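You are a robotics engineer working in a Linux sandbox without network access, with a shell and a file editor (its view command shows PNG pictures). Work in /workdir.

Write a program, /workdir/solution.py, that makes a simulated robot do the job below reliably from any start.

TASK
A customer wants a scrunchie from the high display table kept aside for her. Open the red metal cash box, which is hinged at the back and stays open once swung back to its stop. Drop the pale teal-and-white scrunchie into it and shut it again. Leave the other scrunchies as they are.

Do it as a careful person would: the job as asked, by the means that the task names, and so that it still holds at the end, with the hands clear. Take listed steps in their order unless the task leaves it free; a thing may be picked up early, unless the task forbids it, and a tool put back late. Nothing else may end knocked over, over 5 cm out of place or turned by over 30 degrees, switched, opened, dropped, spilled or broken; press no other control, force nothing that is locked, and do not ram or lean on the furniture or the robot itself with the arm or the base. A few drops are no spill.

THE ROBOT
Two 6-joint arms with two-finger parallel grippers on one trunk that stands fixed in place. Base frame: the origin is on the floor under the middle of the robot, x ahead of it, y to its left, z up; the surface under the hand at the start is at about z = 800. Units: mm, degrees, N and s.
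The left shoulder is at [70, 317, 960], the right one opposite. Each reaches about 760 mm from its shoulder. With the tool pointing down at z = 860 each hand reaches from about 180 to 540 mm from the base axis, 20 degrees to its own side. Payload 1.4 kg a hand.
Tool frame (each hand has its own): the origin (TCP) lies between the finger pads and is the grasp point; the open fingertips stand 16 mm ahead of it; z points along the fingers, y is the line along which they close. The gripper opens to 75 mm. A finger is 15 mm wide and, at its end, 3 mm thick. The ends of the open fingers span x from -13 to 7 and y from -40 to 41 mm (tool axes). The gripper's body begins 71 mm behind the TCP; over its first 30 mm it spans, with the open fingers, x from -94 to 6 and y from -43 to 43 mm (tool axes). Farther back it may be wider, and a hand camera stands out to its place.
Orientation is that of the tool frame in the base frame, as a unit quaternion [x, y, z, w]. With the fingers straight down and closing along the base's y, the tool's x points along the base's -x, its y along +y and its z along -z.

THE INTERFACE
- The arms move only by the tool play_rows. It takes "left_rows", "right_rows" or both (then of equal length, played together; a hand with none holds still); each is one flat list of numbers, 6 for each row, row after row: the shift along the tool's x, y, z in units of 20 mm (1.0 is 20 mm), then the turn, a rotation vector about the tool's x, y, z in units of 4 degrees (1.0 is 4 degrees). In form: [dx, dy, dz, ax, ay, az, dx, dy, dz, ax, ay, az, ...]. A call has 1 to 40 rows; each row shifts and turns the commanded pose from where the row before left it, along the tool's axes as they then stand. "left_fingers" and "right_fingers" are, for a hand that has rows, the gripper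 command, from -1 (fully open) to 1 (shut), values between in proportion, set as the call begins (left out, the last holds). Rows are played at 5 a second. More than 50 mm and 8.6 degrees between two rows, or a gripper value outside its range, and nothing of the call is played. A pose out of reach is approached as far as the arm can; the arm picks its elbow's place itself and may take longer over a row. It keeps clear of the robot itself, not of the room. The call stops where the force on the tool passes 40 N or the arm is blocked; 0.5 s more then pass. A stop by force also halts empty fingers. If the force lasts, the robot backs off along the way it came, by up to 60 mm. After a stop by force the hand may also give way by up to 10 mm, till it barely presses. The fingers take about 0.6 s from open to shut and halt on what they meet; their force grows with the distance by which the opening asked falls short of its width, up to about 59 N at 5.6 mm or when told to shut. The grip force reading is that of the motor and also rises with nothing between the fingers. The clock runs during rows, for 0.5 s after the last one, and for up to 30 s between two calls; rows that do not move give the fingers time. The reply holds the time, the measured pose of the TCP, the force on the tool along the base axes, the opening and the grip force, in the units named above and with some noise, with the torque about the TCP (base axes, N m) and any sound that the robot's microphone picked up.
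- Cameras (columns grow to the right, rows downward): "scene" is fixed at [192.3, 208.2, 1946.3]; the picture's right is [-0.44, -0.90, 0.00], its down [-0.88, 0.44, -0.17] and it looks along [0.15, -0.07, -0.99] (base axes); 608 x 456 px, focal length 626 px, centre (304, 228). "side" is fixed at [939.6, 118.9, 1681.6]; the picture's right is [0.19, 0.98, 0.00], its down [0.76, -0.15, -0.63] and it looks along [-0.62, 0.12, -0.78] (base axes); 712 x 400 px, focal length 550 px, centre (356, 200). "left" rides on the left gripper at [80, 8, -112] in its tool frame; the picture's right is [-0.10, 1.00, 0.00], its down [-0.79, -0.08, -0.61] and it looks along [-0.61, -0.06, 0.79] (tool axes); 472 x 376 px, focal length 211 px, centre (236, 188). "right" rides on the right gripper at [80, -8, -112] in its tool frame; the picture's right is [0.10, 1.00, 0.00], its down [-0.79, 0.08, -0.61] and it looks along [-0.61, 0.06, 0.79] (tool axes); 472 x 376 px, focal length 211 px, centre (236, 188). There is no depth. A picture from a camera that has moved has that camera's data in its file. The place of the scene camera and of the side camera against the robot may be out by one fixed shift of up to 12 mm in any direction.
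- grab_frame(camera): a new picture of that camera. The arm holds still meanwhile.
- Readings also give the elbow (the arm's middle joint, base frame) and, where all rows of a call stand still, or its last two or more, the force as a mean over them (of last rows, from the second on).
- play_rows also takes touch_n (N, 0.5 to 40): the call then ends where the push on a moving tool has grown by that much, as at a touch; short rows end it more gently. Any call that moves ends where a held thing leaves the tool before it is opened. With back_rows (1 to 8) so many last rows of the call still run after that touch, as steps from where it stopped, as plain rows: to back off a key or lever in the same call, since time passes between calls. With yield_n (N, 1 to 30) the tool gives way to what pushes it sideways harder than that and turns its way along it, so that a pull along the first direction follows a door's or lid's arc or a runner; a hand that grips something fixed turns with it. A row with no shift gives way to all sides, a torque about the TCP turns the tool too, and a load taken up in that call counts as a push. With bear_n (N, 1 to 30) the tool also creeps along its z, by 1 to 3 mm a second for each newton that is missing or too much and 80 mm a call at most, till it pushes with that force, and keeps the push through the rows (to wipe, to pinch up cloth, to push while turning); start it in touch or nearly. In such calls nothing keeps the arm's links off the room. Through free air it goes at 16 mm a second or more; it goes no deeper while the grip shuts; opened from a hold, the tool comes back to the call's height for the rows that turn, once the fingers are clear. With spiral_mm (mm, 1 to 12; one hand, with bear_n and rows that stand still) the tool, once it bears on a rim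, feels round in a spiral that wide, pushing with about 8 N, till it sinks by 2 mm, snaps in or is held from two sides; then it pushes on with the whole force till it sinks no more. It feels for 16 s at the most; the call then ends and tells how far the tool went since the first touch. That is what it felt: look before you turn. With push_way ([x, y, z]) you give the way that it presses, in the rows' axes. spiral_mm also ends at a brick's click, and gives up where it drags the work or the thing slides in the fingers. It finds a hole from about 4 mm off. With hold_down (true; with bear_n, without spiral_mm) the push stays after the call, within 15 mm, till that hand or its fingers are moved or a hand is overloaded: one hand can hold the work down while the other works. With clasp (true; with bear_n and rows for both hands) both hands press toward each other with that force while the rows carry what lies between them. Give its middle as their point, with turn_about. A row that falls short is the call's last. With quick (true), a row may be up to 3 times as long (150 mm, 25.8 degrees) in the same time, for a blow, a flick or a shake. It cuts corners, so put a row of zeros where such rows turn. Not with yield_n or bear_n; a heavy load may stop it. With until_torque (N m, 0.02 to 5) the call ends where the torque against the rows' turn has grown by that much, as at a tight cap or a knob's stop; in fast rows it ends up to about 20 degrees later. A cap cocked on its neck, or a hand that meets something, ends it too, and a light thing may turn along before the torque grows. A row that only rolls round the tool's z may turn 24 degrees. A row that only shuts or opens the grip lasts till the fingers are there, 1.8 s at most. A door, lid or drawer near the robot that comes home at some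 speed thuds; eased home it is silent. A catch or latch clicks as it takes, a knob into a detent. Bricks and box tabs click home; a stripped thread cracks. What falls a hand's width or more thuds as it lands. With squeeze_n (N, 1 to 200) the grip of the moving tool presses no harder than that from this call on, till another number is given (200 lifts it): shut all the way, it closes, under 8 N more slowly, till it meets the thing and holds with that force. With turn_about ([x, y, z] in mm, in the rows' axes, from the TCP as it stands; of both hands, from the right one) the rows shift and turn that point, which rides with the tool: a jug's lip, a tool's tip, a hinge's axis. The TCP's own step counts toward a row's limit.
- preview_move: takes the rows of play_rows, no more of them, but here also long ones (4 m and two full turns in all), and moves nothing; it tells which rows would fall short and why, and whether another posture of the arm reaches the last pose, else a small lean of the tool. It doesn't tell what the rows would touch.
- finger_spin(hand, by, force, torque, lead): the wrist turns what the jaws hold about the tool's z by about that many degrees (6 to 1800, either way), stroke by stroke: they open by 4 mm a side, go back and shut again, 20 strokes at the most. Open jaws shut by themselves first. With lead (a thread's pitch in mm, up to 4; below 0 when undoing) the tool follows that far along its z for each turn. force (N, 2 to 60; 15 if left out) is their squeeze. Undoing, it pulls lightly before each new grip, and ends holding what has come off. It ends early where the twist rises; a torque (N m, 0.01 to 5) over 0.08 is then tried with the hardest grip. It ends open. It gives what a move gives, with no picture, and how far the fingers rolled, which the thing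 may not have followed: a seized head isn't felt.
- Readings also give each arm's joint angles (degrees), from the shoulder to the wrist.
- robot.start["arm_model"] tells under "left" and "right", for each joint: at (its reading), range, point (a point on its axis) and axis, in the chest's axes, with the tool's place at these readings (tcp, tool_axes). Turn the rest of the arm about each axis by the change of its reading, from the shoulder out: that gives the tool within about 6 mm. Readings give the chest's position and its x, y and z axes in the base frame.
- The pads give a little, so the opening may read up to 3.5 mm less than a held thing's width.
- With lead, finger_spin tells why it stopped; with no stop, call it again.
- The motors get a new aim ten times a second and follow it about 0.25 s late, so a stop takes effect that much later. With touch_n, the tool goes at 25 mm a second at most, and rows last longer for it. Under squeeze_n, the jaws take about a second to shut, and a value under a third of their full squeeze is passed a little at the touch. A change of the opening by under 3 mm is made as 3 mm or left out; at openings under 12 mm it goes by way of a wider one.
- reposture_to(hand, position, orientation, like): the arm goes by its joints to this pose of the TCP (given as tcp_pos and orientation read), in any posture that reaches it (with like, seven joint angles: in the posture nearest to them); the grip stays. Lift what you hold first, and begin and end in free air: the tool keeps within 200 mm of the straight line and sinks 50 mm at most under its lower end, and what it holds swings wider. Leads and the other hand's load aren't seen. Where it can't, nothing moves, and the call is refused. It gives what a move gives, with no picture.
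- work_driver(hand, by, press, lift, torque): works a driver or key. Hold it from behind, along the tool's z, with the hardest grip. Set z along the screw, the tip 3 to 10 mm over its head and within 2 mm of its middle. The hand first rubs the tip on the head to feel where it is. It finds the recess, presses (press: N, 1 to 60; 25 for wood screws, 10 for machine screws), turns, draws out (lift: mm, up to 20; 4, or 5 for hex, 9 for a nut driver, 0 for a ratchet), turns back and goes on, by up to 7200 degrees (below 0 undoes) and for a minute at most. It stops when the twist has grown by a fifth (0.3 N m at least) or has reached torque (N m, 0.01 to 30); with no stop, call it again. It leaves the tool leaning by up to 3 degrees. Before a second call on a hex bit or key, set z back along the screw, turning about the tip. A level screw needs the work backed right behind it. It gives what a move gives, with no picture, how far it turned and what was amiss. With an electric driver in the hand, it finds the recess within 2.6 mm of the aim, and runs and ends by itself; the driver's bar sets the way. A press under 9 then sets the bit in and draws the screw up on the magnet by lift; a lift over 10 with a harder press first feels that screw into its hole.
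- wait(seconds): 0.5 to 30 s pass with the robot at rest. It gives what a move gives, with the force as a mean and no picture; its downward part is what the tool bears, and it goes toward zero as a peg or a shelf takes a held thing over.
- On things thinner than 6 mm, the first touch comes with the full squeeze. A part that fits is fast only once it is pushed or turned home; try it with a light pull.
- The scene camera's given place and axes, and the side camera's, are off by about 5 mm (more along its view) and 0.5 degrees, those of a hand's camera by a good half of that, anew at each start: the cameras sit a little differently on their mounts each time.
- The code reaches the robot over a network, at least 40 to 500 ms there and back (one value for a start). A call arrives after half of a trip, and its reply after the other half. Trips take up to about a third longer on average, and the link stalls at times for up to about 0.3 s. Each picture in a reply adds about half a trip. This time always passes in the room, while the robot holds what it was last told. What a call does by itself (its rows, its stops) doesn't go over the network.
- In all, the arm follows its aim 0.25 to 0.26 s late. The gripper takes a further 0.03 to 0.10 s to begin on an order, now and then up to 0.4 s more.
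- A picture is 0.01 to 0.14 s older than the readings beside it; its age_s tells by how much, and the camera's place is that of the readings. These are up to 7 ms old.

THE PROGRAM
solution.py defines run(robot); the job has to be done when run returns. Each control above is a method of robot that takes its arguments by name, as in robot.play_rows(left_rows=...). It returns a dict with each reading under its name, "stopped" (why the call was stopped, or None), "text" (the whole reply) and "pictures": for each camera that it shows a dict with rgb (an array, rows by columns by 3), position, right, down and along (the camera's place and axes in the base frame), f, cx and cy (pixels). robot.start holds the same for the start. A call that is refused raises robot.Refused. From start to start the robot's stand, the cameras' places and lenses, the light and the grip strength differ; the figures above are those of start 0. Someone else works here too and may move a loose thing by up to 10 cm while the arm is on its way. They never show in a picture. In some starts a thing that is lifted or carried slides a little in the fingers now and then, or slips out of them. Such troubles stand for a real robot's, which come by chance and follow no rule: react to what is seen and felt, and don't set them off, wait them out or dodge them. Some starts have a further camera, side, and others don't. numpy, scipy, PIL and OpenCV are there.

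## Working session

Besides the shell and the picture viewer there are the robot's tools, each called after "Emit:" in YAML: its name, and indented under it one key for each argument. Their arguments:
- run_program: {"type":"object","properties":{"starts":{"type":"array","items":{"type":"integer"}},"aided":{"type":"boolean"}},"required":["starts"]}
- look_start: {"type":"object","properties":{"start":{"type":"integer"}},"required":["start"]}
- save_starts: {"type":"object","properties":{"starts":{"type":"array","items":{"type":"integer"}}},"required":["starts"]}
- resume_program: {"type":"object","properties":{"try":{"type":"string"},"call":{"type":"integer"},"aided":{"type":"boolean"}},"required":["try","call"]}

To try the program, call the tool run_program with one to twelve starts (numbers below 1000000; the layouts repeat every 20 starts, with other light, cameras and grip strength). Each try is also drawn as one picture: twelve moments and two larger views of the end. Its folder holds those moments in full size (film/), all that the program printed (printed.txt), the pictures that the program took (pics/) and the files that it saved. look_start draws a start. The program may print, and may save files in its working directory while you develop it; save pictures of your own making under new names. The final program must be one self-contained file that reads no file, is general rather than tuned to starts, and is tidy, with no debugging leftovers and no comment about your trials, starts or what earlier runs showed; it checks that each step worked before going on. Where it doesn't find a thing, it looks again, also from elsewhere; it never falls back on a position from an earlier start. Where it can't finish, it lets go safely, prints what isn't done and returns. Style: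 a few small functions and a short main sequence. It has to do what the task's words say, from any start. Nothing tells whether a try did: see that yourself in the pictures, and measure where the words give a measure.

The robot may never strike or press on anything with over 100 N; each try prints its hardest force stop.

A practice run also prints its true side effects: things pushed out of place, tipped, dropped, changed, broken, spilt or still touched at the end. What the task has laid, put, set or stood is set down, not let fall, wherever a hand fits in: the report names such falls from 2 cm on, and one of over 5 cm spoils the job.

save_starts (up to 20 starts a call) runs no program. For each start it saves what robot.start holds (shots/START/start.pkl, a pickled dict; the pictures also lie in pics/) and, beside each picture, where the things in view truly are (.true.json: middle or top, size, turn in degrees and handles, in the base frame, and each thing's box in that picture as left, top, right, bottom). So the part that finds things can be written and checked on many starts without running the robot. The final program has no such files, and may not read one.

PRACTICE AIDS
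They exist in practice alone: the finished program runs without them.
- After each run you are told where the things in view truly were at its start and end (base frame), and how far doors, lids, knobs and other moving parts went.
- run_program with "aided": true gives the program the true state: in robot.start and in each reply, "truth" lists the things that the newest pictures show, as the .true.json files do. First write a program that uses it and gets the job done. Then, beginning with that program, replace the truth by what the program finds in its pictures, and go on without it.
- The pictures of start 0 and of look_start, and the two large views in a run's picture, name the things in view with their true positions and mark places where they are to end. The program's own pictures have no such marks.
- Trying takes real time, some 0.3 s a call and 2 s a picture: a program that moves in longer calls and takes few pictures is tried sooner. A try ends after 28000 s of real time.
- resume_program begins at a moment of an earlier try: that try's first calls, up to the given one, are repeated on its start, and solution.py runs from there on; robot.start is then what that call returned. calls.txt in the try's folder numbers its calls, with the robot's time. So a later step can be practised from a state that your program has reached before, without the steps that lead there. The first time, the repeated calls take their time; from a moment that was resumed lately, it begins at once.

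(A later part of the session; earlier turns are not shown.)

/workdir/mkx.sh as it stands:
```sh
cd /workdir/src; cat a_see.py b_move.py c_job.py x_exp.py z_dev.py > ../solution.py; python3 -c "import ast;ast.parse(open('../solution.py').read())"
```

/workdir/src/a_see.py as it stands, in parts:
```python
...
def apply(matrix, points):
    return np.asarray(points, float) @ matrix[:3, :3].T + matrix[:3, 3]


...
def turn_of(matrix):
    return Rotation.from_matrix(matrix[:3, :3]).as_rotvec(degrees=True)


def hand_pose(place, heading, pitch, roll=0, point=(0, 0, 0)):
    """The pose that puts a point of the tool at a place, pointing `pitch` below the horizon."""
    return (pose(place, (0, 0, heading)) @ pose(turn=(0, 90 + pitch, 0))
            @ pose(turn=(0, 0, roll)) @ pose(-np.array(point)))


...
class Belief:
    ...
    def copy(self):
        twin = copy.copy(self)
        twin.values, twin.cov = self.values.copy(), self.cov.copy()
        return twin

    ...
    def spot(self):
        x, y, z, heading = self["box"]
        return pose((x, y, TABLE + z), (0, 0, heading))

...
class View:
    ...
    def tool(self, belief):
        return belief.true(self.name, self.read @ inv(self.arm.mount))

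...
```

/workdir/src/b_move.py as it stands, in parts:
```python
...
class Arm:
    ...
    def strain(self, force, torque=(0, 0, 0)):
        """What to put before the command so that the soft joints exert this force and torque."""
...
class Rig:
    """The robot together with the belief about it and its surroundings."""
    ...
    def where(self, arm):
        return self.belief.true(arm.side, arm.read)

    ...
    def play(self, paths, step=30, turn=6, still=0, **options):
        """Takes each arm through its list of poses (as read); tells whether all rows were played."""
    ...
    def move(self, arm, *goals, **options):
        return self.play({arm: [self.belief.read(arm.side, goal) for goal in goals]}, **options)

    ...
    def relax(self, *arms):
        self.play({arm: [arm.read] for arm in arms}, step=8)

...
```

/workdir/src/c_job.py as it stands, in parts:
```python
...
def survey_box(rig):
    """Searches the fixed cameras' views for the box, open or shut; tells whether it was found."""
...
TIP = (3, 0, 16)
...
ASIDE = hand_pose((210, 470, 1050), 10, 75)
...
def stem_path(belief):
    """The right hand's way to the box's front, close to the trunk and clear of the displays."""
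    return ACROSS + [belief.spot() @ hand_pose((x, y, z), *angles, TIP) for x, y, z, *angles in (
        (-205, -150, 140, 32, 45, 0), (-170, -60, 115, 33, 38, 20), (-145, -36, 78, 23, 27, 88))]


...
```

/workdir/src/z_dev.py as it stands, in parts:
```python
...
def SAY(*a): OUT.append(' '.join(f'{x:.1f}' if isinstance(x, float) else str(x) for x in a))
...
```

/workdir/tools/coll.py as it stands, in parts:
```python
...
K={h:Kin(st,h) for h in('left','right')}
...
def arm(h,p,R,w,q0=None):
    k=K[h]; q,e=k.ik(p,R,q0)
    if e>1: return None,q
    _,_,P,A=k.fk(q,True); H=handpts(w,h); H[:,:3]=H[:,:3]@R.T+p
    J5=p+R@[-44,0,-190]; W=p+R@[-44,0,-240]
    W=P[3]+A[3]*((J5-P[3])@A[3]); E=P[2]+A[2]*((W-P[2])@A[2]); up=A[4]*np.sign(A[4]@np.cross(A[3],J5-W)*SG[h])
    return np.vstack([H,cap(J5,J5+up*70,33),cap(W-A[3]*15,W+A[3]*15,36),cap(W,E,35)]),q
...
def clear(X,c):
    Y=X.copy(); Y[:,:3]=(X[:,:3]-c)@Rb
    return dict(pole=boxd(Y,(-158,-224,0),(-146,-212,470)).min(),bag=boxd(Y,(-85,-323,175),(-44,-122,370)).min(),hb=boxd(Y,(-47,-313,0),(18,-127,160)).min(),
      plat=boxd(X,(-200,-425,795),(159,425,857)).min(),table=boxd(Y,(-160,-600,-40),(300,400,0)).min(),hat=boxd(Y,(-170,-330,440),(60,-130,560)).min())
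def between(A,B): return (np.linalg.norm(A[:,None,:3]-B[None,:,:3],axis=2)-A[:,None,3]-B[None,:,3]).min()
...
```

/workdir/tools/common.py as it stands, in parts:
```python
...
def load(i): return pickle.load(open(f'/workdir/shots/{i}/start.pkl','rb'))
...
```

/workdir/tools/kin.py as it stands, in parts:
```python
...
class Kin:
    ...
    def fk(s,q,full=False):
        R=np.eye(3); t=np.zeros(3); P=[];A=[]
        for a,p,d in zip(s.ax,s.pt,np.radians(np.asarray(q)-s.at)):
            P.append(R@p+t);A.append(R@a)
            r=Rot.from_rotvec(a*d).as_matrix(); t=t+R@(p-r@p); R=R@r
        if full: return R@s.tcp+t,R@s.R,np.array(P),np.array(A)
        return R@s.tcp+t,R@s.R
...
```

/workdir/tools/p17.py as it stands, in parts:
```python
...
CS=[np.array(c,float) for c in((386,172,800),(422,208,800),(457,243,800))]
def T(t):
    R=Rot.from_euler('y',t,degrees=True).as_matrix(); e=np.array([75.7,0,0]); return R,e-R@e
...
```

```bash
cd /workdir; python3 - <<'EOF'
import pickle,glob,re,collections
C=collections.Counter()
for f in sorted(glob.glob('runs/*/log.pkl')):
    try: L=pickle.load(open(f,'rb'))
    except Exception as e: continue
    for i,r in enumerate(L):
        if not isinstance(r,dict) or 'text' not in r: continue
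        for x in r['text'].split('\n'):
            if ('blocked' in x or 'other arm' in x) and not x.startswith('stops so far'): print(f.split('/')[1],i,x[:260])
EOF
```

```text
022_start3 11 left hand out of reach, approached as far as the arm can: row 6 (row 6: the arm would meet the other arm; short by 25.0 mm and 4.0 degrees)
022_start3 13 left hand out of reach, approached as far as the arm can: row 1 (row 1: the arm would meet the other arm; short by 7.0 mm and 1.0 degrees)
022_start3 15 left hand out of reach, approached as far as the arm can: row 1 (row 1: the arm would meet the other arm; short by 8.0 mm and 1.0 degrees)
022_start3 17 left hand out of reach, approached as far as the arm can: row 1 (row 1: the arm would meet the other arm; short by 5.0 mm and 0.0 degrees)
022_start3 19 left hand out of reach, approached as far as the arm can: row 1 (row 1: the arm would meet the other arm; short by 7.0 mm and 0.0 degrees)
022_start3 21 left hand out of reach, approached as far as the arm can: row 1 (row 1: the arm would meet the other arm; short by 7.0 mm and 0.0 degrees)
022_start3 23 left hand out of reach, approached as far as the arm can: row 1 (row 1: the arm would meet the other arm; short by 7.0 mm and 0.0 degrees)
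022_start3 25 left hand out of reach, approached as far as the arm can: row 1 (row 1: the arm would meet the other arm; short by 7.0 mm and 0.0 degrees)
022_start3 27 left hand out of reach, approached as far as the arm can: row 2 (row 2: the arm would meet the other arm; short by 4.0 mm and 0.0 degrees)
022_start3 30 left hand out of reach, approached as far as the arm can: row 1 (row 1: the arm would meet the other arm; short by 25.0 mm and 3.0 degrees)
022_start3 32 left hand out of reach, approached as far as the arm can: row 1 (row 1: the arm would meet the other arm; short by 6.0 mm and 1.0 degrees)
022_start3 34 left hand out of reach, approached as far as the arm can: row 1 (row 1: the arm would meet the other arm; short by 7.0 mm and 1.0 degrees)
022_start3 36 left hand out of reach, approached as far as the arm can: row 1 (row 1: the arm would meet the other arm; short by 7.0 mm and 1.0 degrees)
022_start3 38 left hand out of reach, approached as far as the arm can: row 1 (row 1: the arm would meet the other arm; short by 6.0 mm and 0.0 degrees)
022_start3 40 left hand out of reach, approached as far as the arm can: row 1 (row 1: the arm would meet the other arm; short by 7.0 mm and 0.0 degrees)
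022_start3 42 left hand out of reach, approached as far as the arm can: row 1 (row 1: the arm would meet the other arm; short by 6.0 mm and 0.0 degrees)
022_start3 44 left hand out of reach, approached as far as the arm can: row 1 (row 1: the arm would meet the other arm; short by 7.0 mm and 0.0 degrees)
022_start3 46 left hand out of reach, approached as far as the arm can: row 1 (row 1: the arm would meet the other arm; short by 4.0 mm and 0.0 degrees)
022_start3 49 left hand out of reach, approached as far as the arm can: row 1 (row 1: the arm would meet the other arm; short by 25.0 mm and 4.0 degrees)
022_start3 51 left hand out of reach, approached as far as the arm can: row 1 (row 1: the arm would meet the other arm; short by 6.0 mm and 1.0 degrees)
022_start3 53 left hand out of reach, approached as far as the arm can: row 1 (row 1: the arm would meet the other arm; short by 6.0 mm and 1.0 degrees)
022_start3 55 left hand out of reach, approached as far as the arm can: row 1 (row 1: the arm would meet the other arm; short by 7.0 mm and 1.0 degrees)
022_start3 57 left hand out of reach, approached as far as the arm can: row 1 (row 1: the arm would meet the other arm; short by 6.0 mm and 0.0 degrees)
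022_start3 59 left hand out of reach, approached as far as the arm can: row 1 (row 1: the arm would meet the other arm; short by 7.0 mm and 0.0 degrees)
022_start3 61 left hand out of reach, approached as far as the arm can: row 1 (row 1: the arm would meet the other arm; short by 7.0 mm and 0.0 degrees)
022_start3 63 left hand out of reach, approached as far as the arm can: row 1 (row 1: the arm would meet the other arm; short by 6.0 mm and 0.0 degrees)
022_start3 65 left hand out of reach, approached as far as the arm can: row 1 (row 1: the arm would meet the other arm; short by 4.0 mm and 0.0 degrees)
022_start3 68 left hand out of reach, approached as far as the arm can: row 1 (row 1: the arm would meet the other arm; short by 24.0 mm and 4.0 degrees)
022_start3 70 left hand out of reach, approached as far as the arm can: row 1 (row 1: the arm would meet the other arm; short by 6.0 mm and 1.0 degrees)
022_start3 72 left hand out of reach, approached as far as the arm can: row 1 (row 1: the arm would meet the other arm; short by 6.0 mm and 1.0 degrees)
022_start3 74 left hand out of reach, approached as far as the arm can: row 1 (row 1: the arm would meet the other arm; short by 7.0 mm and 1.0 degrees)
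022_start3 76 left hand out of reach, approached as far as the arm can: row 1 (row 1: the arm would meet the other arm; short by 7.0 mm and 0.0 degrees)
022_start3 78 left hand out of reach, approached as far as the arm can: row 1 (row 1: the arm would meet the other arm; short by 6.0 mm and 0.0 degrees)
022_start3 80 left hand out of reach, approached as far as the arm can: row 1 (row 1: the arm would meet the other arm; short by 7.0 mm and 0.0 degrees)
022_start3 82 left hand out of reach, approached as far as the arm can: row 1 (row 1: the arm would meet the other arm; short by 7.0 mm and 0.0 degrees)
022_start3 84 left hand out of reach, approached as far as the arm can: row 1 (row 1: the arm would meet the other arm; short by 4.0 mm and 0.0 degrees)
022_start3 87 right hand out of reach, approached as far as the arm can: row 1 (row 1: the arm would meet the other arm; short by 26.0 mm and 3.0 degrees)
022_start3 90 left hand out of reach, approached as far as the arm can: row 1 (row 1: the arm would meet the other arm; short by 10.0 mm and 0.0 degrees)
024_start5 32 right hand out of reach, approached as far as the arm can: row 6 (row 6: the arm would meet the other arm; short by 6.0 mm and 1.0 degrees)
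024_start5 33 left hand out of reach, approached as far as the arm can: row 1 (row 1: the arm would meet the other arm; short by 6.0 mm and 1.0 degrees)
024_start5 35 left hand out of reach, approached as far as the arm can: row 1 (row 1: the arm would meet the other arm; short by 11.0 mm and 0.0 degrees)
026_start1 32 stopped in row 3 (right hand): the arm was blocked (hand on something outside); the commanded pose is now the measured one
027_start1 31 stopped in row 5 (left hand): the arm was blocked (arm near the other arm); the commanded pose is now the measured one
```

View /workdir/runs/027_start1/film/08_50s.png

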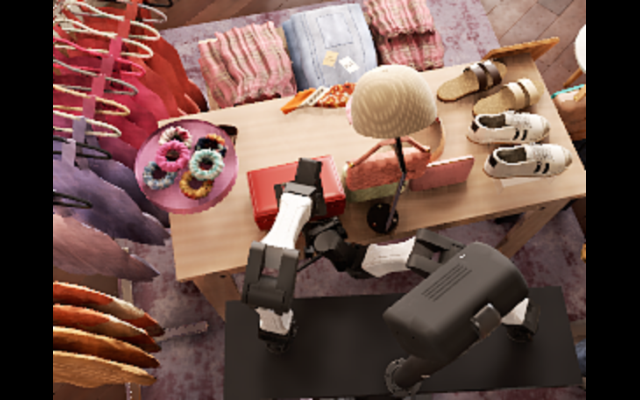

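```bash
cd /workdir; python3 tools/guard.py 027_start1 26 33; grep -h "pull\|stem\|!" runs/026_start1/out.txt | cut -c1-220; python3 tools/guard.py 026_start1 24 33 | cut -c1-200
```

```text
26 cc 14 [  86.    8. -120.][ -24.4   67.2 -190. ] cm 12 [  86.    8. -120.][ -23.9   67.1 -190. ] mc 3 mm 9 dl [10.  -1.9 12.4] dr [ 12.4 -10.2  -3.9] None
29 cc 3 [  5.  -36.9  14. ][-20.  39. -64.] cm 10 [  5.  -36.9  14. ][-31.  39. -64.] mc 5 mm 11 dl [-5.9 -0.2 11.3] dr [ 13.4 -14.2  -0.5] None
30 cc 5 [  5.  -36.9  14. ][ -7.6  35.  -79. ] cm 2 [  5.  -36.9  14. ][-25.5  39.  -64. ] mc 2 mm 10 dl [-13.9   1.2  11.2] dr [ 16.5 -18.8  -5.7] None
31 cc 15 [  5.  -62.9 -68. ][ -25.4   67.5 -190. ] cm 1 [  5.  -36.9  14. ][-24.4  35.  -79. ] mc 7 mm 10 dl [-25.3   2.7  14.6] dr [ 25.  -33.7 -15.7] STOP
32 cc 14 [  5.  -36.9  14. ][-31.  39. -64.] cm 14 [  5.  -36.9  14. ][-31.  39. -64.] mc 10 mm 10 dl [ 0.9 -0.3  8.3] dr [0.  0.1 0.1] None
33 cc 30 [  86.    8. -120.][ -23.    66.8 -190. ] cm 29 [  86.    8. -120.][ -23.4   66.9 -190. ] mc 29 mm 28 dl [ 1.3 -0.3  8.3] dr [-3.9  4.8  8.9] None
stem0  l [-85.    0.7  51.3] F[-1.5  1.1 -0.4] w69.8 M[ 0 -1  0] h1p47 r [-98.9 -92.1  27.3] F[-3.7 -2.6  1.5] w0.0 M[-1  0  0] h35p26 box [8.2 0.7 1. ] -2.0 0 lid -0.0
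stem1  l [-85.    0.7  51.3] F[-1.3  0.6 -0.7] w69.8 M[ 0 -1  0] h1p47 r [-92.2 -61.4  12.4] F[-2.6 -2.7  1.8] w0.0 M[-1  0  0] h36p20 box [8.2 0.7 1. ] -2.0 0 lid -0.0
stem2  l [-84.7   0.9  51.3] F[-0.7  0.8  0.3] w69.8 M[0 0 0] h1p47 r [-86.8 -48.2   5.5] F[-6.9 -5.6  4.6] w0.0 M[ 0 -2 -2] h36p19 box [8.4 1.7 1. ] -1.0 0 lid 0.0
pull 6  l [-84.8  -0.1  51.8] F[ 2.5  0.7 -1.2] w69.8 M[1 1 1] h1p46 r [-86.3 -50.4   1.4] F[-8.3 -4.4  9.4] w0.0 M[-2 -5 -3] h36p20 box [8.5 2.6 1. ] -1.0 0 lid 0.0
pull 9  l [-85.1  -0.6  51.8] F[ 4.   0.4 -2.8] w69.8 M[0 0 2] h0p47 r [-85.3 -51.1   0.1] F[-9.2 -3.9  9.3] w0.0 M[-1 -6 -3] h36p20 box [8.5 2.6 1. ] -1.0 0 lid 0.1
pull 12  l [-85.1  -0.8  51.6] F[ 7.6  0.9 -5.4] w69.8 M[0 1 4] h0p47 r [-84.9 -51.7  -0.8] F[-12.5  -3.9  12.7] w0.0 M[-1 -6 -3] h36p20 box [8.5 2.6 1. ] -1.0 0 lid 0.1
pull 15  l [-85.3  -1.2  52.4] F[ 9.1  0.4 -5.5] w69.8 M[0 1 5] h0p47 r [-84.3 -51.9  -1.7] F[-12.7  -2.5  14.3] w0.0 M[-1 -5 -2] h36p20 box [9.5 2.5 1. ] -1.0 0 lid 0.1
  ! 32 stopped in row 3 (right hand): the arm was blocked (hand on something outside); the commanded pose i
pull 18  l [-85.2   0.3  51.1] F[ 2.4 -2.  -3.6] w69.8 M[2 0 3] h1p47 r [-86.  -46.7   3.5] F[-3.3 -1.5  0.9] w0.0 M[ 1 -2 -1] h37p19 box [8.5 2.6 1. ] -1.0 0 lid -0.0
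  ! 33 stopped in row 4 (left hand): the held thing left the tool; the commanded pose is now the measured o
pull end  l [-82.   -2.4 101.6] F[-0.4  0.1 -0.2] w0.0 M[0 0 0] h-1p46 r [-93.1 -40.7   3.2] F[-0.   0.4  0.5] w0.0 M[0 0 0] h38p19 box [1.  5.9 1. ] 1.0 0 lid -0.0
25 cc 11 [  5.  -47.9 -36. ][-31.  39. -64.] cm 9 [-11.5 -55.9 -53. ][-53.  39. -64.] mc 12 mm 10 dl [ 2.2 -2.8  2.2] dr [ 4.7  0.1 -3.7] None
28 cc 37 [  5.  -39.9 -15. ][-75.  39. -64.] cm 8 [  5.  -47.9 -36. ][-47.5  39.  -64. ] mc 42 mm 11 dl [ 8.  -8.7 11.9] dr [ -7.5 -25.5 -45.2] None
29 cc 46 [  5.  -36.9  14. ][-75.  39. -64.] cm 8 [  5.  -47.9 -36. ][-47.5  39.  -64. ] mc 55 mm 12 dl [  3.2 -10.8  11.4] dr [ -8.7 -39.8 -59.3] None
30 cc 54 [ -6.1 -62.9 -68. ][-102.2   38.8 -190. ] cm 8 [-30.4 -47.9 -36. ][-75.  39. -64.] mc 66 mm 12 dl [ -2.3 -13.   10.9] dr [-10.3 -54.7 -73.6] None
31 cc 55 [ -6.1 -62.9 -68. ][-102.6   38.3 -190. ] cm 8 [-42.2 -47.9 -36. ][-86.  39. -64.] mc 67 mm 13 dl [ -7.5 -14.9   9.6] dr [-12.9 -70.2 -86.8] None
32 cc 57 [ -6.1 -62.9 -68. ][-102.9   37.8 -190. ] cm 3 [  5.  -39.9 -15. ][-31.  39. -64.] mc 70 mm 9 dl [-13.5 -18.6  10.3] dr [ -14.3  -91.1 -105.6] STOP
33 cc 49 [ -9. -39. -64.][-86.  35. -79.] cm 42 [ -3.5 -39.  -64. ][-86.  35. -79.] mc 50 mm 43 dl [-0.7  1.1 -2.9] dr [ 6.8 -6.1  0.2] STOP
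```

```bash
cd /workdir; python3 tools/guard.py 022_start3 11 19 | cut -c1-200; python3 tools/guard.py 024_start5 28 36 | cut -c1-200; cat tools/kin.py; python3 - <<'EOF'
import pickle
L=pickle.load(open('/workdir/runs/027_start1/log.pkl','rb'))
print(L[31]['text']); print(L[30]['text'])
L=pickle.load(open('/workdir/runs/023_start3/log.pkl','rb'))
print([r['text'] for r in L if 'left_tcp_pos' not in r and 'taken' not in r][:3])
EOF
```

```text
11 cc 14 [ -78.5  -60.9 -190. ][-74.8  35.  -79. ] cm 12 [ -78.5  -60.9 -190. ][-74.8  35.  -79. ] mc 16 mm 13 dl [-10.7   1.2 -25.2] dr [ 1.9 -0.1 -2.2] None
13 cc -2 [ -85.9  -56.1 -190. ][-86.  35. -79.] cm -4 [ -85.9  -56.1 -190. ][-86.  35. -79.] mc 15 mm 13 dl [ 20.5  -3.8 -19.8] dr [ 1.9  0.  -2.1] None
15 cc -8 [ -88.   -54.4 -190. ][-86.  35. -79.] cm -7 [ -88.   -54.4 -190. ][-86.  35. -79.] mc 15 mm 13 dl [ 34.   -7.7 -30.5] dr [ 1.9  0.1 -2. ] None
17 cc -8 [ -89.5  -53.2 -190. ][-86.  39. -64.] cm -8 [ -89.5  -53.2 -190. ][-86.  39. -64.] mc 15 mm 14 dl [ 47.3 -12.7 -41.7] dr [ 1.9  0.2 -1.9] None
19 cc -2 [ -75.3  -34.6 -190. ][-86.  39. -64.] cm 0 [ -75.3  -34.6 -190. ][-86.  39. -64.] mc 16 mm 14 dl [ 59.9 -17.4 -52.9] dr [ 1.9  0.3 -1.8] None
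28 cc 27 [-32.  -39.9 -15. ][-86.  39. -64.] cm 12 [-30.4 -47.8 -36. ][-86.  39. -64.] mc 29 mm 12 dl [ -5.6 -10.   11.3] dr [ 20.  -11.7  -8.7] None
29 cc 36 [-18.  -36.8   0. ][-75.  39. -64.] cm 8 [-32.  -39.9 -15. ][-86.  39. -64.] mc 40 mm 13 dl [ -7.6 -15.7  12.1] dr [ 26.2 -19.8 -12.5] None
30 cc 75 [-32.  -5. -15.][-86.  39. -64.] cm 40 [-32.  -5. -15.][-86.  39. -64.] mc 73 mm 38 dl [-4.2 -1.1  0.4] dr [ 33.2 -24.6 -15.3] STOP
31 cc 40 [-25.8  -5.  -15. ][-86.  39. -64.] cm 40 [-25.8  -5.  -15. ][-86.  39. -64.] mc 40 mm 40 dl [ 2.2 -3.2  4.6] dr [-0.  -0.1  0. ] None
32 cc 280 [ -87.1  -55.1 -190. ][-86.  39. -64.] cm 10 [ -87.1  -55.1 -190. ][-112.4   15.  -190. ] mc 279 mm 7 dl [ 2.3 -3.   4.5] dr [-177.  -338.3  143.2] None
33 cc 7 [ -87.   -55.2 -190. ][-112.4   15.  -190. ] cm 7 [ -87.   -55.2 -190. ][-112.3   15.2 -190. ] mc 7 mm 7 dl [-0.1  0.  -0.1] dr [0.2 0.2 0.6] None
34 cc 0 [-39.2 -65.4 -68. ][-86.  35. -79.] cm 1 [-39.2 -65.4 -68. ][-86.  35. -79.] mc 1 mm 1 dl [ 0.3 -0.9  0. ] dr [0.3 0.9 1. ] None
35 cc 27 [ -72.2  -64.1 -190. ][-112.4   15.  -190. ] cm 28 [ -72.2  -64.1 -190. ][-112.4   15.1 -190. ] mc 1 mm 1 dl [-49.9   0.3  15.4] dr [0.3 0.9 1. ] None
36 cc 51 [  5.  -39.4  14. ][-86.  39. -64.] cm 52 [  5.  -39.4  14. ][-86.  39. -64.] mc 52 mm 52 dl [-0.1  0.7 -1.6] dr [0.3 0.9 0.9] None
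import numpy as np
from scipy.spatial.transform import Rotation as Rot
from scipy.optimize import least_squares
class Kin:
    def __init__(s,start,hand='left'):
        m=start['arm_model'][hand]; s.idx=[0,1,3,4,5,6]
        s.at=np.array(m['at'])[s.idx]; s.rng=np.array(m['range'])[s.idx]
        s.pt=np.array(m['point'])[s.idx]+start['chest position']; s.ax=np.array(m['axis'])[s.idx]
        s.ax/=np.linalg.norm(s.ax,axis=1)[:,None]
        s.tcp=np.array(m['tcp'])+start['chest position']; s.R=Rot.from_matrix(np.array(m['tool_axes']).T).as_matrix()
    def fk(s,q,full=False):
        R=np.eye(3); t=np.zeros(3); P=[];A=[]
        for a,p,d in zip(s.ax,s.pt,np.radians(np.asarray(q)-s.at)):
            P.append(R@p+t);A.append(R@a)
            r=Rot.from_rotvec(a*d).as_matrix(); t=t+R@(p-r@p); R=R@r
        if full: return R@s.tcp+t,R@s.R,np.array(P),np.array(A)
        return R@s.tcp+t,R@s.R
    def ik(s,p,R,q0=None):
        q0=s.at if q0 is None else q0
        def res(q):
            a,b=s.fk(q); return np.r_[a-p,200*Rot.from_matrix(b@R.T).as_rotvec()]
        r=least_squares(res,np.clip(q0,s.rng[:,0]+1e-3,s.rng[:,1]-1e-3),bounds=(s.rng[:,0],s.rng[:,1]))
        return r.x,np.linalg.norm(r.fun)
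def tool(yaw,pitch,roll):
    """yaw: heading, pitch: below horizontal (90 = down), roll about tool z"""
    R0=np.array([[-1,0,0],[0,1,0],[0,0,-1.]])
    return Rot.from_euler('z',yaw,degrees=True).as_matrix()@Rot.from_euler('y',pitch-90,degrees=True).as_matrix()@R0@Rot.from_euler('z',roll,degrees=True).as_matrix()
time: 52.9
left_tcp_pos: [366.9, 231.2, 899.7]
left_orientation: [-0.065, 0.981, 0.037, 0.179]
left_ft_force: [0.6, -0.3, -3.0]
left_moment: [0.17, 0.06, -0.01]
left_width: 69.8
left_finger_force: 50.5
left_joint angles: [15.3, 4.2, 0.0, 118.7, 38.9, 100.5, 21.2]
left_elbow: [98.1, 290.0, 1223.1]
right_tcp_pos: [377.7, 229.2, 823.1]
right_orientation: [0.428, 0.736, 0.427, 0.303]
right_ft_force: [0.0, -0.4, -0.1]
right_moment: [0.11, -0.04, -0.01]
right_width: 0.0
right_finger_force: 34.0
right_joint angles: [64.7, 53.2, 0.0, 94.8, -24.5, 125.2, 105.7]
right_elbow: [158.7, -91.0, 1118.1]
left joints allow a turn about the tool's z of: [60.0, -10.0]
right joints allow a turn about the tool's z of: [10.0, -40.0]
chest position: [0.1, -0.1, 960.1]
chest axes: [[1.0, 0.0, -0.0001], [0.0, 1.0, 0.0], [0.0001, 0.0, 1.0]]
stops so far: 1
stopped in row 5 (left hand): the arm was blocked (arm near the other arm); the commanded pose is now the measured one
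time: 51.5
left_tcp_pos: [366.8, 231.0, 902.2]
left_orientation: [-0.063, 0.981, 0.036, 0.178]
left_ft_force: [4.4, 1.9, -10.8]
left_moment: [-0.13, 0.17, -0.01]
left_width: 69.8
left_finger_force: 51.1
left_joint angles: [15.4, 4.0, 0.0, 118.3, 39.4, 100.5, 21.0]
left_elbow: [97.0, 290.2, 1223.1]
right_tcp_pos: [381.9, 226.6, 823.5]
right_orientation: [0.432, 0.732, 0.426, 0.31]
right_ft_force: [-6.0, -2.1, 2.7]
right_moment: [0.01, -0.06, -0.14]
right_width: 0.0
right_finger_force: 34.4
right_joint angles: [64.5, 53.3, 0.0, 94.6, -24.5, 126.2, 105.8]
right_elbow: [159.9, -91.1, 1118.1]
left joints allow a turn about the tool's z of: [0.0, -40.0]
right joints allow a turn about the tool's z of: [10.0, -30.0]
chest position: [0.1, -0.1, 960.1]
chest axes: [[1.0, 0.0, -0.0001], [0.0, 1.0, 0.0], [0.0001, 0.0, 1.0]]
['every row is in reach', 'every row is in reach', 'every row is in reach']
```

```bash
cd /workdir/tools; cat cap.py | head -50; cat > u1.py <<'EOF'
from coll import *
from p17 import CS,T
from functools import lru_cache
STIFF=(80,80,80,10,10,10)
def H(p,R):
    M=np.eye(4); M[:3,:3]=R; M[:3,3]=p; return M
def loaded(h,q,F):
    k=K[h]; p,R,P,A=k.fk(q,True)
    tau=np.array([A[j]@np.cross(p-P[j],F)/1000 for j in range(6)])
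    q2=q+np.degrees(tau/STIFF); p2,R2=k.fk(q2); return p2,R2,q2
def parts(h,p,R,w,q):
    A,q=arm(h,p,R,w,q)
    if A is None: return None
    z=(A[:,:3]-p)@R[:,2]; return A,z
@lru_cache(None)
def left(i,t,lp,P):
    Q,o=T(t); R=tool(11,lp+t,0); p=CS[i]+Rb@(Q@[-87.5,0,50]+o)-R@[-2,0,16]; A,q=arm('left',p,R,69)
    if A is None: return None
    p2,R2,q2=loaded('left',q,Rb@Q@[-P,0,5+0.5*P]); r=parts('left',p2,R2,69,q2)
    return (H(p2,R2),*r) if r else None
def right(i,t,y,z,hd,ph,roll,P,lat=0):
    Q,o=T(t); R=tool(11+hd,ph,roll); p=CS[i]+Rb@(Q@[-78,y,z]+o)-R@[3,0,16]
    A,q=arm('right',p,R,0,np.array([55,44,110,-40,96,11+roll*.9]))
    if A is None: return None
    p2,R2,q2=loaded('right',q,Rb@Q@[P,lat*P,-0.45*P]); r=parts('right',p2,R2,0,q2)
    return (H(p2,R2),*r,q2) if r else None
def ev2(t,y,z,hd,ph,roll,lay=(0,2),lp=47,Ps=(0,12,22,32),lat=0):
    out=[]; Q,o=T(t)
    for i in lay:
        c=CS[i]; d={'guard':99,'cplat':99,'lim':99}
        for P in Ps:
            l,r=left(i,t,lp,P),right(i,t,y,z,hd,ph,roll,P,lat)
            if l is None or r is None: return None
            d['guard']=min(d['guard'],between(l[1][l[2]<-60],r[1][r[2]<-100]))
            d['cplat']=min(d['cplat'],clear(r[1],c)['plat'],clear(l[1],c)['plat'])
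            d['lim']=min(d['lim'],np.minimum(r[3]-K['right'].rng[:,0],K['right'].rng[:,1]-r[3]).min())
            if P==0:
                A=r[1]; far=r[2]<-30; e=clear(A,c); d.update(pole=e['pole'],bag=e['bag'],table=clear(A[far],c)['table'],hands=between(A,l[1])); r0=r[0]
            d['wind']=np.linalg.norm((r[0]-r0)[:3,3])
        out.append(d)
    return {n:round((max if n=='wind' else min)(d[n] for d in out)) for n in out[0]}
if __name__=='__main__':
    for v in ((12,-6,18,16,21,88),(12,-16,18,16,21,88),(12,-16,18,22,21,88),(12,-16,18,22,17,88),(16,-12,18,20,21,88),(20,-12,18,20,24,88),(20,-12,18,20,28,88),(25,-12,18,20,30,88),(5,-30,18,34,10,37)):
        print(v,ev2(*v))
EOF
time python3 u1.py
```

```text
import numpy as np
from scipy.optimize import minimize
np.set_printoptions(precision=1,suppress=True,linewidth=200)
def cap(y,z,hd,ph,perp=17,mu=.75,G=29.5,fy=None):
    ax=np.array([np.cos(np.radians(hd))*np.cos(np.radians(ph)),np.sin(np.radians(hd))*np.cos(np.radians(ph)),-np.sin(np.radians(ph))])
    n=np.array([np.cos(.14),0,np.sin(.14)]); S=np.array([-75.7-z*.14,y,z]); A=np.array([-87,-35,60.]); B=np.array([-87,35,60.]); Hn=np.array([84.5,0,54])
    def un(v): return v[:3],np.array([v[3],G+v[7]/2,v[4]]),np.array([v[5],-G+v[7]/2,v[6]]),v[8],v[9]
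    def eq(v):
        F,a,b,r1,r2=un(v); fs=[(S,F),(A,a),(B,b),(np.array([0,0,30]),np.array([0,0,-11])),(np.array([75,-115,0]),np.array([0,0,r1])),(np.array([75,115,0]),np.array([0,0,r2]))]
        o=np.r_[sum(f for p,f in fs),sum(np.cross(p,f) for p,f in fs)/100]
        return o if fy is None else np.r_[o,F[1]-fy*F[0]]
    def iq(v):
        F,a,b,r1,r2=un(v)
        return np.r_[mu*(F@n)-np.linalg.norm(F-n*(F@n)),mu*a[1]-np.hypot(a[0],a[2]),-mu*b[1]-np.hypot(b[0],b[2]),r1,r2,perp-np.linalg.norm(F-ax*(F@ax))]
    def C(v):
        F,a,b,r1,r2=un(v); return (np.cross(A-Hn,a)[1]+np.cross(B-Hn,b)[1]-3*84)/171
    r=minimize(lambda v:-C(v),[15,0,-7,-10,10,-5,6,0,1,1],constraints=[dict(type='eq',fun=eq),dict(type='ineq',fun=iq)],method='SLSQP')
    F,a,b,r1,r2=un(r.x); return f"C {C(r.x):.1f} L {a[2]+b[2]:.1f} F {F} perp {np.linalg.norm(F-ax*(F@ax)):.0f}"
if __name__=='__main__':
  for y,hd,ph in((0,60,22),(-10,58,22),(-20,56,22),(-30,54,24),(-20,45,22),(-30,45,24),(-30,38,22),(-40,38,22),(-48,36,19),(-68,36,22)):
    print(y,hd,'|',cap(y,12,hd,ph,15),'|',cap(y,12,hd,ph,20),'|',cap(y,12,hd,ph,30,fy=0))
(12, -6, 18, 16, 21, 88) {'guard': 19, 'cplat': 9, 'lim': 12, 'pole': 78, 'bag': 58, 'table': 38, 'hands': 29, 'wind': 202}
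(12, -16, 18, 16, 21, 88) {'guard': 24, 'cplat': 10, 'lim': 13, 'pole': 74, 'bag': 57, 'table': 38, 'hands': 31, 'wind': 198}
(12, -16, 18, 22, 21, 88) {'guard': 33, 'cplat': 16, 'lim': 17, 'pole': 59, 'bag': 52, 'table': 38, 'hands': 29, 'wind': 206}
(12, -16, 18, 22, 17, 88) {'guard': 44, 'cplat': 6, 'lim': 19, 'pole': 63, 'bag': 59, 'table': 32, 'hands': 35, 'wind': 213}
(16, -12, 18, 20, 21, 88) {'guard': 41, 'cplat': 16, 'lim': 16, 'pole': 62, 'bag': 43, 'table': 48, 'hands': 34, 'wind': 223}
(20, -12, 18, 20, 24, 88) {'guard': 47, 'cplat': 19, 'lim': 15, 'pole': 56, 'bag': 27, 'table': 62, 'hands': 35, 'wind': 236}
(20, -12, 18, 20, 28, 88) {'guard': 34, 'cplat': 24, 'lim': 13, 'pole': 52, 'bag': 21, 'table': 69, 'hands': 28, 'wind': 227}
(25, -12, 18, 20, 30, 88) {'guard': 43, 'cplat': 31, 'lim': 12, 'pole': 46, 'bag': 7, 'table': 84, 'hands': 32, 'wind': 246}
(5, -30, 18, 34, 10, 37) {'guard': 42, 'cplat': 10, 'lim': 8, 'pole': 46, 'bag': 53, 'table': 19, 'hands': 7, 'wind': 187}
real	0m4.916s
user	0m4.870s
sys	0m0.179s
```

```bash
cd /workdir; cat > src/x_exp.py <<'EOF'


def run(robot):
    rig = Rig(robot)
    rig.belief["box"], rig.belief["scrunchie"] = (400, 150, 0, 0), (400, 300, 930)
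    survey_box(rig)
    rig.move(rig.left, ASIDE)
    right = rig.right; B = rig.belief.spot()
    def goal(z): return B @ hand_pose((-125, -20, z), 22, 30, 88, TIP)
    rig.move(right, *stem_path(rig.belief)[:-1], goal(60), still=1, right_fingers=1)
    for step, inc, opts in ((5, 3, {}), (2, 3, {}), (1, 1, {}), (10, 6, {}), (5, 3, dict(touch_n=40))):
        rig.move(right, goal(40), goal(-6), step=8, still=1)
        calm = right.aim; a0 = right.angles.copy()
        for f in range(inc, 40, inc):
            ok = rig.play({right: [right.strain(np.array((0, 0, -f))) @ calm]}, step=step, turn=step / 2.5, still=1, **opts)
            want = right.strain(np.array((0, 0, -f))) @ calm
            if f % 3 == 0 or not ok: SAY('f', step, f, (want - right.read)[:3, 3], norm(turn_of(inv(want) @ right.read)), right.force, apply(inv(B) @ rig.where(right), TIP))
            if not ok: break
        rig.relax(right)
        rig.move(right, goal(40), step=10)
EOF
sh mkx.sh
```

```text
(no output)
```

Emit:
run_program:
  starts: [1]
  aided: true

```text
start 1: the program ran to its end; ended at 192 s after 71 calls; force stops 1, the hardest at 42 N; side effects: none; picture: runs/031_start1/film.png
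truly, at the start (base frame, mm): scrunchie middle [497.0, 473.0, 971.0], turned -10.0 degrees; cash box middle [457.0, 243.0, 826.0], turned -79.0 degrees; shoe riser middle [515.0, -407.0, 828.0], turned 100.0 degrees; sneaker middle [516.0, -412.0, 904.0], turned 94.0 degrees; zip pouch middle [503.0, -165.0, 857.0], turned 100.0 degrees; sneaker middle [656.0, -400.0, 848.0], turned 92.0 degrees; scrunchie middle [458.0, 502.0, 943.0], turned -110.0 degrees; scrunchie middle [489.0, 601.0, 943.0], turned -160.0 degrees; sweater on a hanger middle [156.0, 942.0, 941.0], turned 86.0 degrees; sweater on a hanger middle [111.0, 945.0, 941.0], turned 86.0 degrees; quilted handbag middle [484.0, 25.0, 880.0], turned 100.0 degrees; sweater on a hanger middle [65.0, 949.0, 941.0], turned 86.0 degrees; visor middle [689.0, -121.0, 836.0], turned 96.0 degrees; woven shoulder bag middle [436.0, 11.0, 1072.0], turned 100.0 degrees; pedestal tray middle [521.0, 534.0, 873.0], turned 100.0 degrees; scrunchie middle [526.0, 563.0, 971.0], turned -60.0 degrees
truly, at the end (base frame, mm): scrunchie middle [497.0, 473.0, 971.0], turned -10.0 degrees; cash box middle [457.0, 243.0, 826.0], turned -79.0 degrees; cash box lid middle [455.0, 243.0, 876.0], turned to -0.0 degrees (shut 0.0, open 105.0); quilted handbag middle [484.0, 25.0, 880.0], turned 100.0 degrees; scrunchie middle [458.0, 502.0, 943.0], turned -110.0 degrees; woven shoulder bag middle [436.0, 11.0, 1072.0], turned 100.0 degrees; scrunchie middle [489.0, 601.0, 943.0], turned -160.0 degrees; scrunchie middle [526.0, 563.0, 971.0], turned -60.0 degrees; pedestal tray middle [521.0, 534.0, 873.0], turned 100.0 degrees; scrunchie middle [558.0, 469.0, 943.0], turned 100.0 degrees; zip pouch middle [503.0, -165.0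, 857.0], turned 100.0 degrees; scrunchie middle [585.0, 565.0, 943.0], turned 150.0 degrees
truly, parts that move: cash box lid turns from 0 (shut) to 105 (open) degrees: -0 at the start, -0 to -0 on the way, -0 at the end
```

```bash
cd /workdir; cat runs/031_start1/out.txt | grep -v fit
```

```text
f 5 3 [ -8.3 -12.7 -29.8] 5.7 [-0.8 -3.9  4.8] [-125.1  -21.9   -4.2]
  ! 7 right hand OOR: row 5 (row 5: the arm would meet the robot's body; short by 5.0 mm and 1.0 degrees)
f 5 6 [-17.  -28.8 -55.7] 11.4 [-1.8 -4.2  6.6] [-125.3  -22.1   -4.7]
  ! 10 right hand OOR: row 7 (row 7: the arm would meet the robot's body; short by 8.0 mm and 0.0 degrees)
f 2 3 [ -8.2 -14.7 -26.5] 5.6 [-4.4 -7.3  9.5] [-129.9  -27.9   -4.6]
f 2 6 [-17.2 -31.2 -51.6] 11.2 [-4.  -7.   9.8] [-129.9  -27.8   -4.6]
f 2 9 [-26.9 -49.2 -74.9] 17.0 [-4.  -7.1 10.5] [-129.8  -27.7   -4.5]
f 2 12 [-37.2 -68.8 -96.4] 22.6 [-4.5 -6.8  8.9] [-129.8  -27.6   -4.5]
f 2 15 [ -48.1  -89.6 -116.4] 28.4 [-3.6 -6.1  9.6] [-129.5  -27.3   -4.3]
f 2 18 [ -59.7 -111.6 -134.1] 34.0 [-4.2 -6.7  8.3] [-129.4  -27.2   -4.3]
f 2 21 [ -71.5 -134.5 -149.6] 39.7 [-4.6 -6.2  9. ] [-129.4  -27.2   -4.3]
f 2 24 [ -83.7 -158.4 -162.8] 45.3 [-4.2 -7.1  8.5] [-129.4  -27.1   -4.3]
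f 2 27 [ -96.3 -182.7 -173.7] 50.9 [-4.8 -7.8  8.1] [-129.3  -27.1   -4.3]
f 2 30 [-109.  -207.6 -182.3] 56.5 [-3.4 -6.8  9.8] [-129.2  -27.    -4.3]
f 2 33 [-121.7 -232.2 -188.8] 62.1 [-3.6 -6.2  9. ] [-129.2  -27.    -4.3]
f 2 36 [-134.5 -257.4 -192.7] 67.7 [-4.8 -5.7  8.6] [-129.2  -27.    -4.3]
f 2 39 [-147.4 -282.3 -194.2] 73.3 [-3.6 -7.1  8.5] [-129.1  -27.    -4.3]
  ! 24 right hand OOR: row 1 (row 1: the arm would meet the robot's body; short by 8.0 mm and 2.0 degrees)
f 1 3 [ -5.1 -15.9 -29.1] 6.8 [-4.4 -7.   9.1] [-127.4  -17.8   -4.8]
f 1 6 [-13.9 -32.3 -55.6] 12.6 [-4.8 -7.5  9.4] [-127.3  -17.7   -4.9]
f 1 9 [-23.4 -50.4 -80.2] 18.4 [-5.2 -8.   8.5] [-127.2  -17.7   -5. ]
f 1 12 [ -33.7  -70.2 -103.3] 24.2 [-3.9 -7.7 10. ] [-127.1  -17.7   -5. ]
f 1 15 [ -44.6  -91.5 -123.8] 29.8 [-5.3 -7.3 10.1] [-127.1  -17.6   -5.5]
f 1 18 [ -56.4 -114.1 -142.5] 35.7 [-6.6 -9.3 11.9] [-126.9  -17.4   -5.7]
f 1 21 [ -68.8 -137.6 -157.7] 41.1 [ -7.7 -12.1  16.2] [-126.2  -17.    -6.9]
f 1 24 [ -81.2 -161.6 -168.9] 46.2 [-10.8 -14.5  18.8] [-125.7  -16.6   -9. ]
f 1 27 [ -93.4 -185.4 -178.3] 50.9 [-11.7 -17.8  24. ] [-125.6  -16.7  -10.3]
f 1 30 [-105.9 -210.  -186.2] 56.1 [-12.6 -19.9  26.8] [-125.7  -16.9  -10.8]
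f 1 33 [-118.1 -232.1 -190.6] 60.7 [-13.2 -20.5  27.4] [-126.2  -18.   -13.7]
  ! 61 stopped in row 4 (right hand): the force on the tool passed its limit at 42 N (the readings are from
f 1 35 [-133.7 -266.9 -208.1] 70.2 [-0.3 -0.5  2.9] [-120.1  -12.6    4.3]
  ! 65 right hand OOR: row 3 (row 3: the arm would meet the robot's body; short by 3.0 mm and 1.0 degrees)
f 10 6 [-14.3 -32.2 -56.6] 10.2 [-1.2 -1.4  7.5] [-127.7  -18.8   -3.5]
  ! 69 right hand OOR: row 4 (row 4: the arm would meet the robot's body; short by 5.0 mm and 1.0 degrees)
f 5 3 [ -5.  -10.4 -29.5] 5.9 [-5.3 -6.2 11.2] [-128.6  -23.4   -4.5]
```

```bash
cd /workdir; cat > src/x_exp.py <<'EOF'


def run(robot):
    rig = Rig(robot)
    rig.belief["box"], rig.belief["scrunchie"] = (400, 150, 0, 0), (400, 300, 930)
    survey_box(rig)
    rig.move(rig.left, ASIDE)
    right = rig.left; B = rig.belief.spot()
    def goal(z): return B @ hand_pose((45, 0, 81 + z), 0, 30, 90, TIP)
    rig.move(right, goal(100), still=1, left_fingers=1)
    for step, inc, opts in ((5, 3, {}), (2, 3, {}), (12, 3, {}), (5, 12, {})):
        rig.move(right, goal(40), goal(-6), step=8, still=1)
        calm = right.aim; a0 = right.angles.copy()
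        for f in range(inc, 40, inc):
            want = right.strain(np.array((0, 0, -f))) @ calm
            ok = rig.play({right: [want]}, step=step, turn=step / 2.5, still=1, **opts)
            if f % 6 == 0 or not ok: SAY('f', step, f, (want - right.read)[:3, 3], norm(turn_of(inv(want) @ right.read)), right.force, apply(inv(B) @ rig.where(right), TIP))
            if not ok: break
        rig.relax(right)
        rig.move(right, goal(40), step=10)
EOF
sh mkx.sh
```

```text
(no output)
```

Emit:
run_program:
  starts: [1]
  aided: true

```text
start 1: the program ran to its end; ended at 73 s after 36 calls; force stops 0; side effects: none; picture: runs/032_start1/film.png
truly, at the start (base frame, mm): scrunchie middle [497.0, 473.0, 971.0], turned -10.0 degrees; cash box middle [457.0, 243.0, 826.0], turned -79.0 degrees; shoe riser middle [515.0, -407.0, 828.0], turned 100.0 degrees; sneaker middle [516.0, -412.0, 904.0], turned 94.0 degrees; zip pouch middle [503.0, -165.0, 857.0], turned 100.0 degrees; sneaker middle [656.0, -400.0, 848.0], turned 92.0 degrees; scrunchie middle [458.0, 502.0, 943.0], turned -110.0 degrees; scrunchie middle [489.0, 601.0, 943.0], turned -160.0 degrees; sweater on a hanger middle [156.0, 942.0, 941.0], turned 86.0 degrees; sweater on a hanger middle [111.0, 945.0, 941.0], turned 86.0 degrees; quilted handbag middle [484.0, 25.0, 880.0], turned 100.0 degrees; sweater on a hanger middle [65.0, 949.0, 941.0], turned 86.0 degrees; visor middle [689.0, -121.0, 836.0], turned 96.0 degrees; woven shoulder bag middle [436.0, 11.0, 1072.0], turned 100.0 degrees; pedestal tray middle [521.0, 534.0, 873.0], turned 100.0 degrees; scrunchie middle [526.0, 563.0, 971.0], turned -60.0 degrees
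truly, at the end (base frame, mm): scrunchie middle [497.0, 473.0, 971.0], turned -10.0 degrees; cash box middle [457.0, 243.0, 827.0], turned -79.0 degrees; cash box lid middle [455.0, 243.0, 876.0], turned to -0.0 degrees (shut 0.0, open 105.0); shoe riser middle [515.0, -407.0, 828.0], turned 100.0 degrees; sneaker middle [516.0, -412.0, 904.0], turned 94.0 degrees; zip pouch middle [503.0, -165.0, 857.0], turned 100.0 degrees; quilted handbag middle [484.0, 25.0, 880.0], turned 100.0 degrees; scrunchie middle [558.0, 469.0, 943.0], turned 100.0 degrees; scrunchie middle [458.0, 502.0, 943.0], turned -110.0 degrees; woven shoulder bag middle [436.0, 11.0, 1072.0], turned 100.0 degrees; sneaker middle [656.0, -400.0, 848.0], turned 92.0 degrees; pedestal tray middle [521.0, 534.0, 873.0], turned 100.0 degrees; sunglasses middle [633.0, 490.0, 826.0], turned 82.0 degrees; scrunchie middle [526.0, 563.0, 971.0], turned -60.0 degrees; scrunchie middle [585.0, 565.0, 943.0], turned 150.0 degrees; visor middle [689.0, -121.0, 836.0], turned 96.0 degrees
truly, parts that move: cash box lid turns from 0 (shut) to 105 (open) degrees: -0 at the start, -0 to -0 on the way, -0 at the end
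```

```bash
cd /workdir; cat runs/032_start1/out.txt | grep -v fit
```

```text
f 5 6 [-21.7   3.7 -37.7] 8.3 [1.1 0.9 5.6] [45.2 -0.8 76.9]
f 5 12 [-46.2   7.8 -68.5] 15.9 [ 0.   0.1 10.5] [44.1  0.  74.8]
  ! 11 stopped in row 6 (left hand): the arm was blocked (hand on something outside); the commanded pose is
f 5 18 [ -80.1   12.2 -106.8] 27.1 [0.7 0.1 0.7] [49.3  0.8 84.9]
f 2 6 [-21.5   5.5 -37.3] 8.0 [-1.4  0.2  6.7] [44.4 -2.5 76.3]
f 2 12 [-46.   11.4 -68.2] 15.9 [-1.4 -0.4 12.7] [42.7 -3.2 74.2]
  ! 20 stopped in row 12 (left hand): the arm was blocked (hand on something outside); the commanded pose i
f 2 18 [ -78.2   14.6 -104.5] 26.2 [ 1.1  0.9 -0.4] [46.6 -0.7 82. ]
f 12 6 [-20.3   6.5 -37.7] 7.8 [ 0.8 -0.1  7. ] [42.8 -3.3 76.7]
f 12 12 [-45.1  10.4 -68.3] 15.7 [-1.6  0.  12.2] [41.9 -2.2 74.3]
  ! 29 stopped in row 3 (left hand): the arm was blocked (hand on something outside); the commanded pose is
f 12 18 [ -79.5   15.2 -107.8] 26.9 [ 0.7 -0.6  2. ] [47.3 -1.3 85.2]
f 5 12 [-45.   11.3 -67.8] 15.7 [-0.4  0.4 13.3] [41.3 -3.1 74. ]
  ! 34 stopped in row 18 (left hand): the arm was blocked (hand on something outside); the commanded pose i
f 5 24 [-109.3   22.7 -125.2] 34.2 [-2.9  1.3  1.3] [43.1 -0.2 77.4]
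```

```bash
cd /workdir/tools; cat > u2.py <<'EOF'
from u1 import *
from scipy.optimize import minimize
np.set_printoptions(precision=1,suppress=True,linewidth=220)
def compl(h,q):
    p,R,P,A=K[h].fk(q,True); J=np.array([np.cross(A[j],p-P[j]) for j in range(6)]).T
    W=np.diag(1/np.array(STIFF)/1000); return J@W@J.T, np.degrees(A.T@W@J.T)
def capac(t,y,z,hd,ph,roll,i=2,mu=.72,G=25,wind=108,mut=.3):
    Q,o=T(t); r=right(i,t,y,z,hd,ph,roll,0)
    if r is None: return None
    Cr,Ar=compl('right',r[3]); X=Rb@Q
    n=np.array([np.cos(.14),0,np.sin(.14)]); S=np.array([-75.7-z*.14,y,z]); A=np.array([-87,-35,60.]); B=np.array([-87,35,60.]); Hn=np.array([84.5,0,54]); g=Q.T@[0,0,-1]
    def un(v): return v[:3],np.array([v[3],G+v[7]/2,v[4]]),np.array([v[5],-G+v[7]/2,v[6]]),v[8],v[9]
    def eq(v):
        F,a,b,r1,r2=un(v); fs=[(S,F),(A,a),(B,b),(np.array([0,0,35]),11*g),(np.array([75,-115,0]),-g*r1),(np.array([75,115,0]),-g*r2)]
        return np.r_[sum(f for p,f in fs),sum(np.cross(p,f) for p,f in fs)/100]
    def iq(v):
        F,a,b,r1,r2=un(v)
        return np.r_[mu*(F@n)-np.linalg.norm(F-n*(F@n)),mu*a[1]-np.hypot(a[0],a[2]),-mu*b[1]-np.hypot(b[0],b[2]),r1,r2,(wind-np.linalg.norm(Cr@X@F))/5,(21-np.linalg.norm(Ar@X@F))]
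    def C(v):
        F,a,b,r1,r2=un(v); return (np.cross(A-Hn,a)[1]+np.cross(B-Hn,b)[1]-3*84)/171
    r=minimize(lambda v:-C(v),[15,0,-7,-10,10,-5,6,0,1,1],constraints=[dict(type='eq',fun=eq),dict(type='ineq',fun=iq)],method='SLSQP')
    F,a,b,r1,r2=un(r.x); return round(C(r.x),1),F,a+b,np.array([r1,r2]),iq(r.x)[[0,1,2,5,6]]
if __name__=='__main__':
    for v in ((12,-6,18,16,21,88),(12,-6,10,16,21,88),(12,-16,10,16,21,88),(12,0,10,16,21,88),(12,6,10,16,21,88),(12,-6,10,22,21,88),(12,-6,10,8,21,88),(12,-6,10,16,26,88),(8,-6,10,16,18,88),(16,-6,10,16,26,88),(5,-30,18,34,10,37)):
        print(v,*capac(*v),capac(*v,i=0)[0])
EOF
python3 u2.py
```

```text
(12, -6, 18, 16, 21, 88) 16.9 [19.   4.1 -9.4] [-21.1  -4.1  19.1] [1.1 0. ] [-0.  -0.   7.6 -0.   3.6] 18.5
(12, -6, 10, 16, 21, 88) 17.3 [18.   3.1 -9.1] [-20.2  -3.1  19.4] [ 0.5 -0. ] [-0.  -0.   7.9 -0.   3.4] 18.9
(12, -16, 10, 16, 21, 88) 16.6 [16.9  1.7 -8.8] [-19.   -1.7  18.7] [ 0.8 -0. ] [-0.  -0.   9.2 -0.   3. ] 17.9
(12, 0, 10, 16, 21, 88) 17.7 [18.8  3.9 -9.3] [-21.1  -3.9  19.9] [0.2 0. ] [-0.  -0.   6.9 -0.   3.7] 18.8
(12, 6, 10, 16, 21, 88) 18.0 [19.4  4.6 -9.4] [-21.7  -4.6  20.2] [-0.  0.] [0.  0.3 5.6 0.  3.9] 18.8
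(12, -6, 10, 22, 21, 88) 17.0 [17.8  3.4 -8.9] [-19.9  -3.4  19.1] [0.5 0. ] [-0.   0.   8.4 -0.   3.1] 18.5
(12, -6, 10, 8, 21, 88) 17.8 [18.5  2.4 -9.5] [-20.8  -2.4  20. ] [ 0.3 -0. ] [-0.  -0.   7.2 -0.   3.8] 18.9
(12, -6, 10, 16, 26, 88) 17.7 [18.4  2.6 -9.4] [-20.6  -2.6  19.8] [0.4 0. ] [-0.  -0.   7.4 -0.   4.1] 18.9
(8, -6, 10, 16, 18, 88) 17.9 [18.7  2.7 -9.6] [-20.2  -2.7  20. ] [0.4 0. ] [0.  0.  7.5 0.  3. ] 19.4
(16, -6, 10, 16, 26, 88) 16.8 [17.5  3.2 -8.8] [-20.4  -3.2  18.9] [ 0.4 -0. ] [-0.  -0.   8.1 -0.   4.1] 18.3
(5, -30, 18, 34, 10, 37) 15.6 [16.5 -0.  -8.7] [-17.3   0.   17.6] [ 2. -0.] [-0.  -0.   9.4 -0.   1.2] 16.1
```

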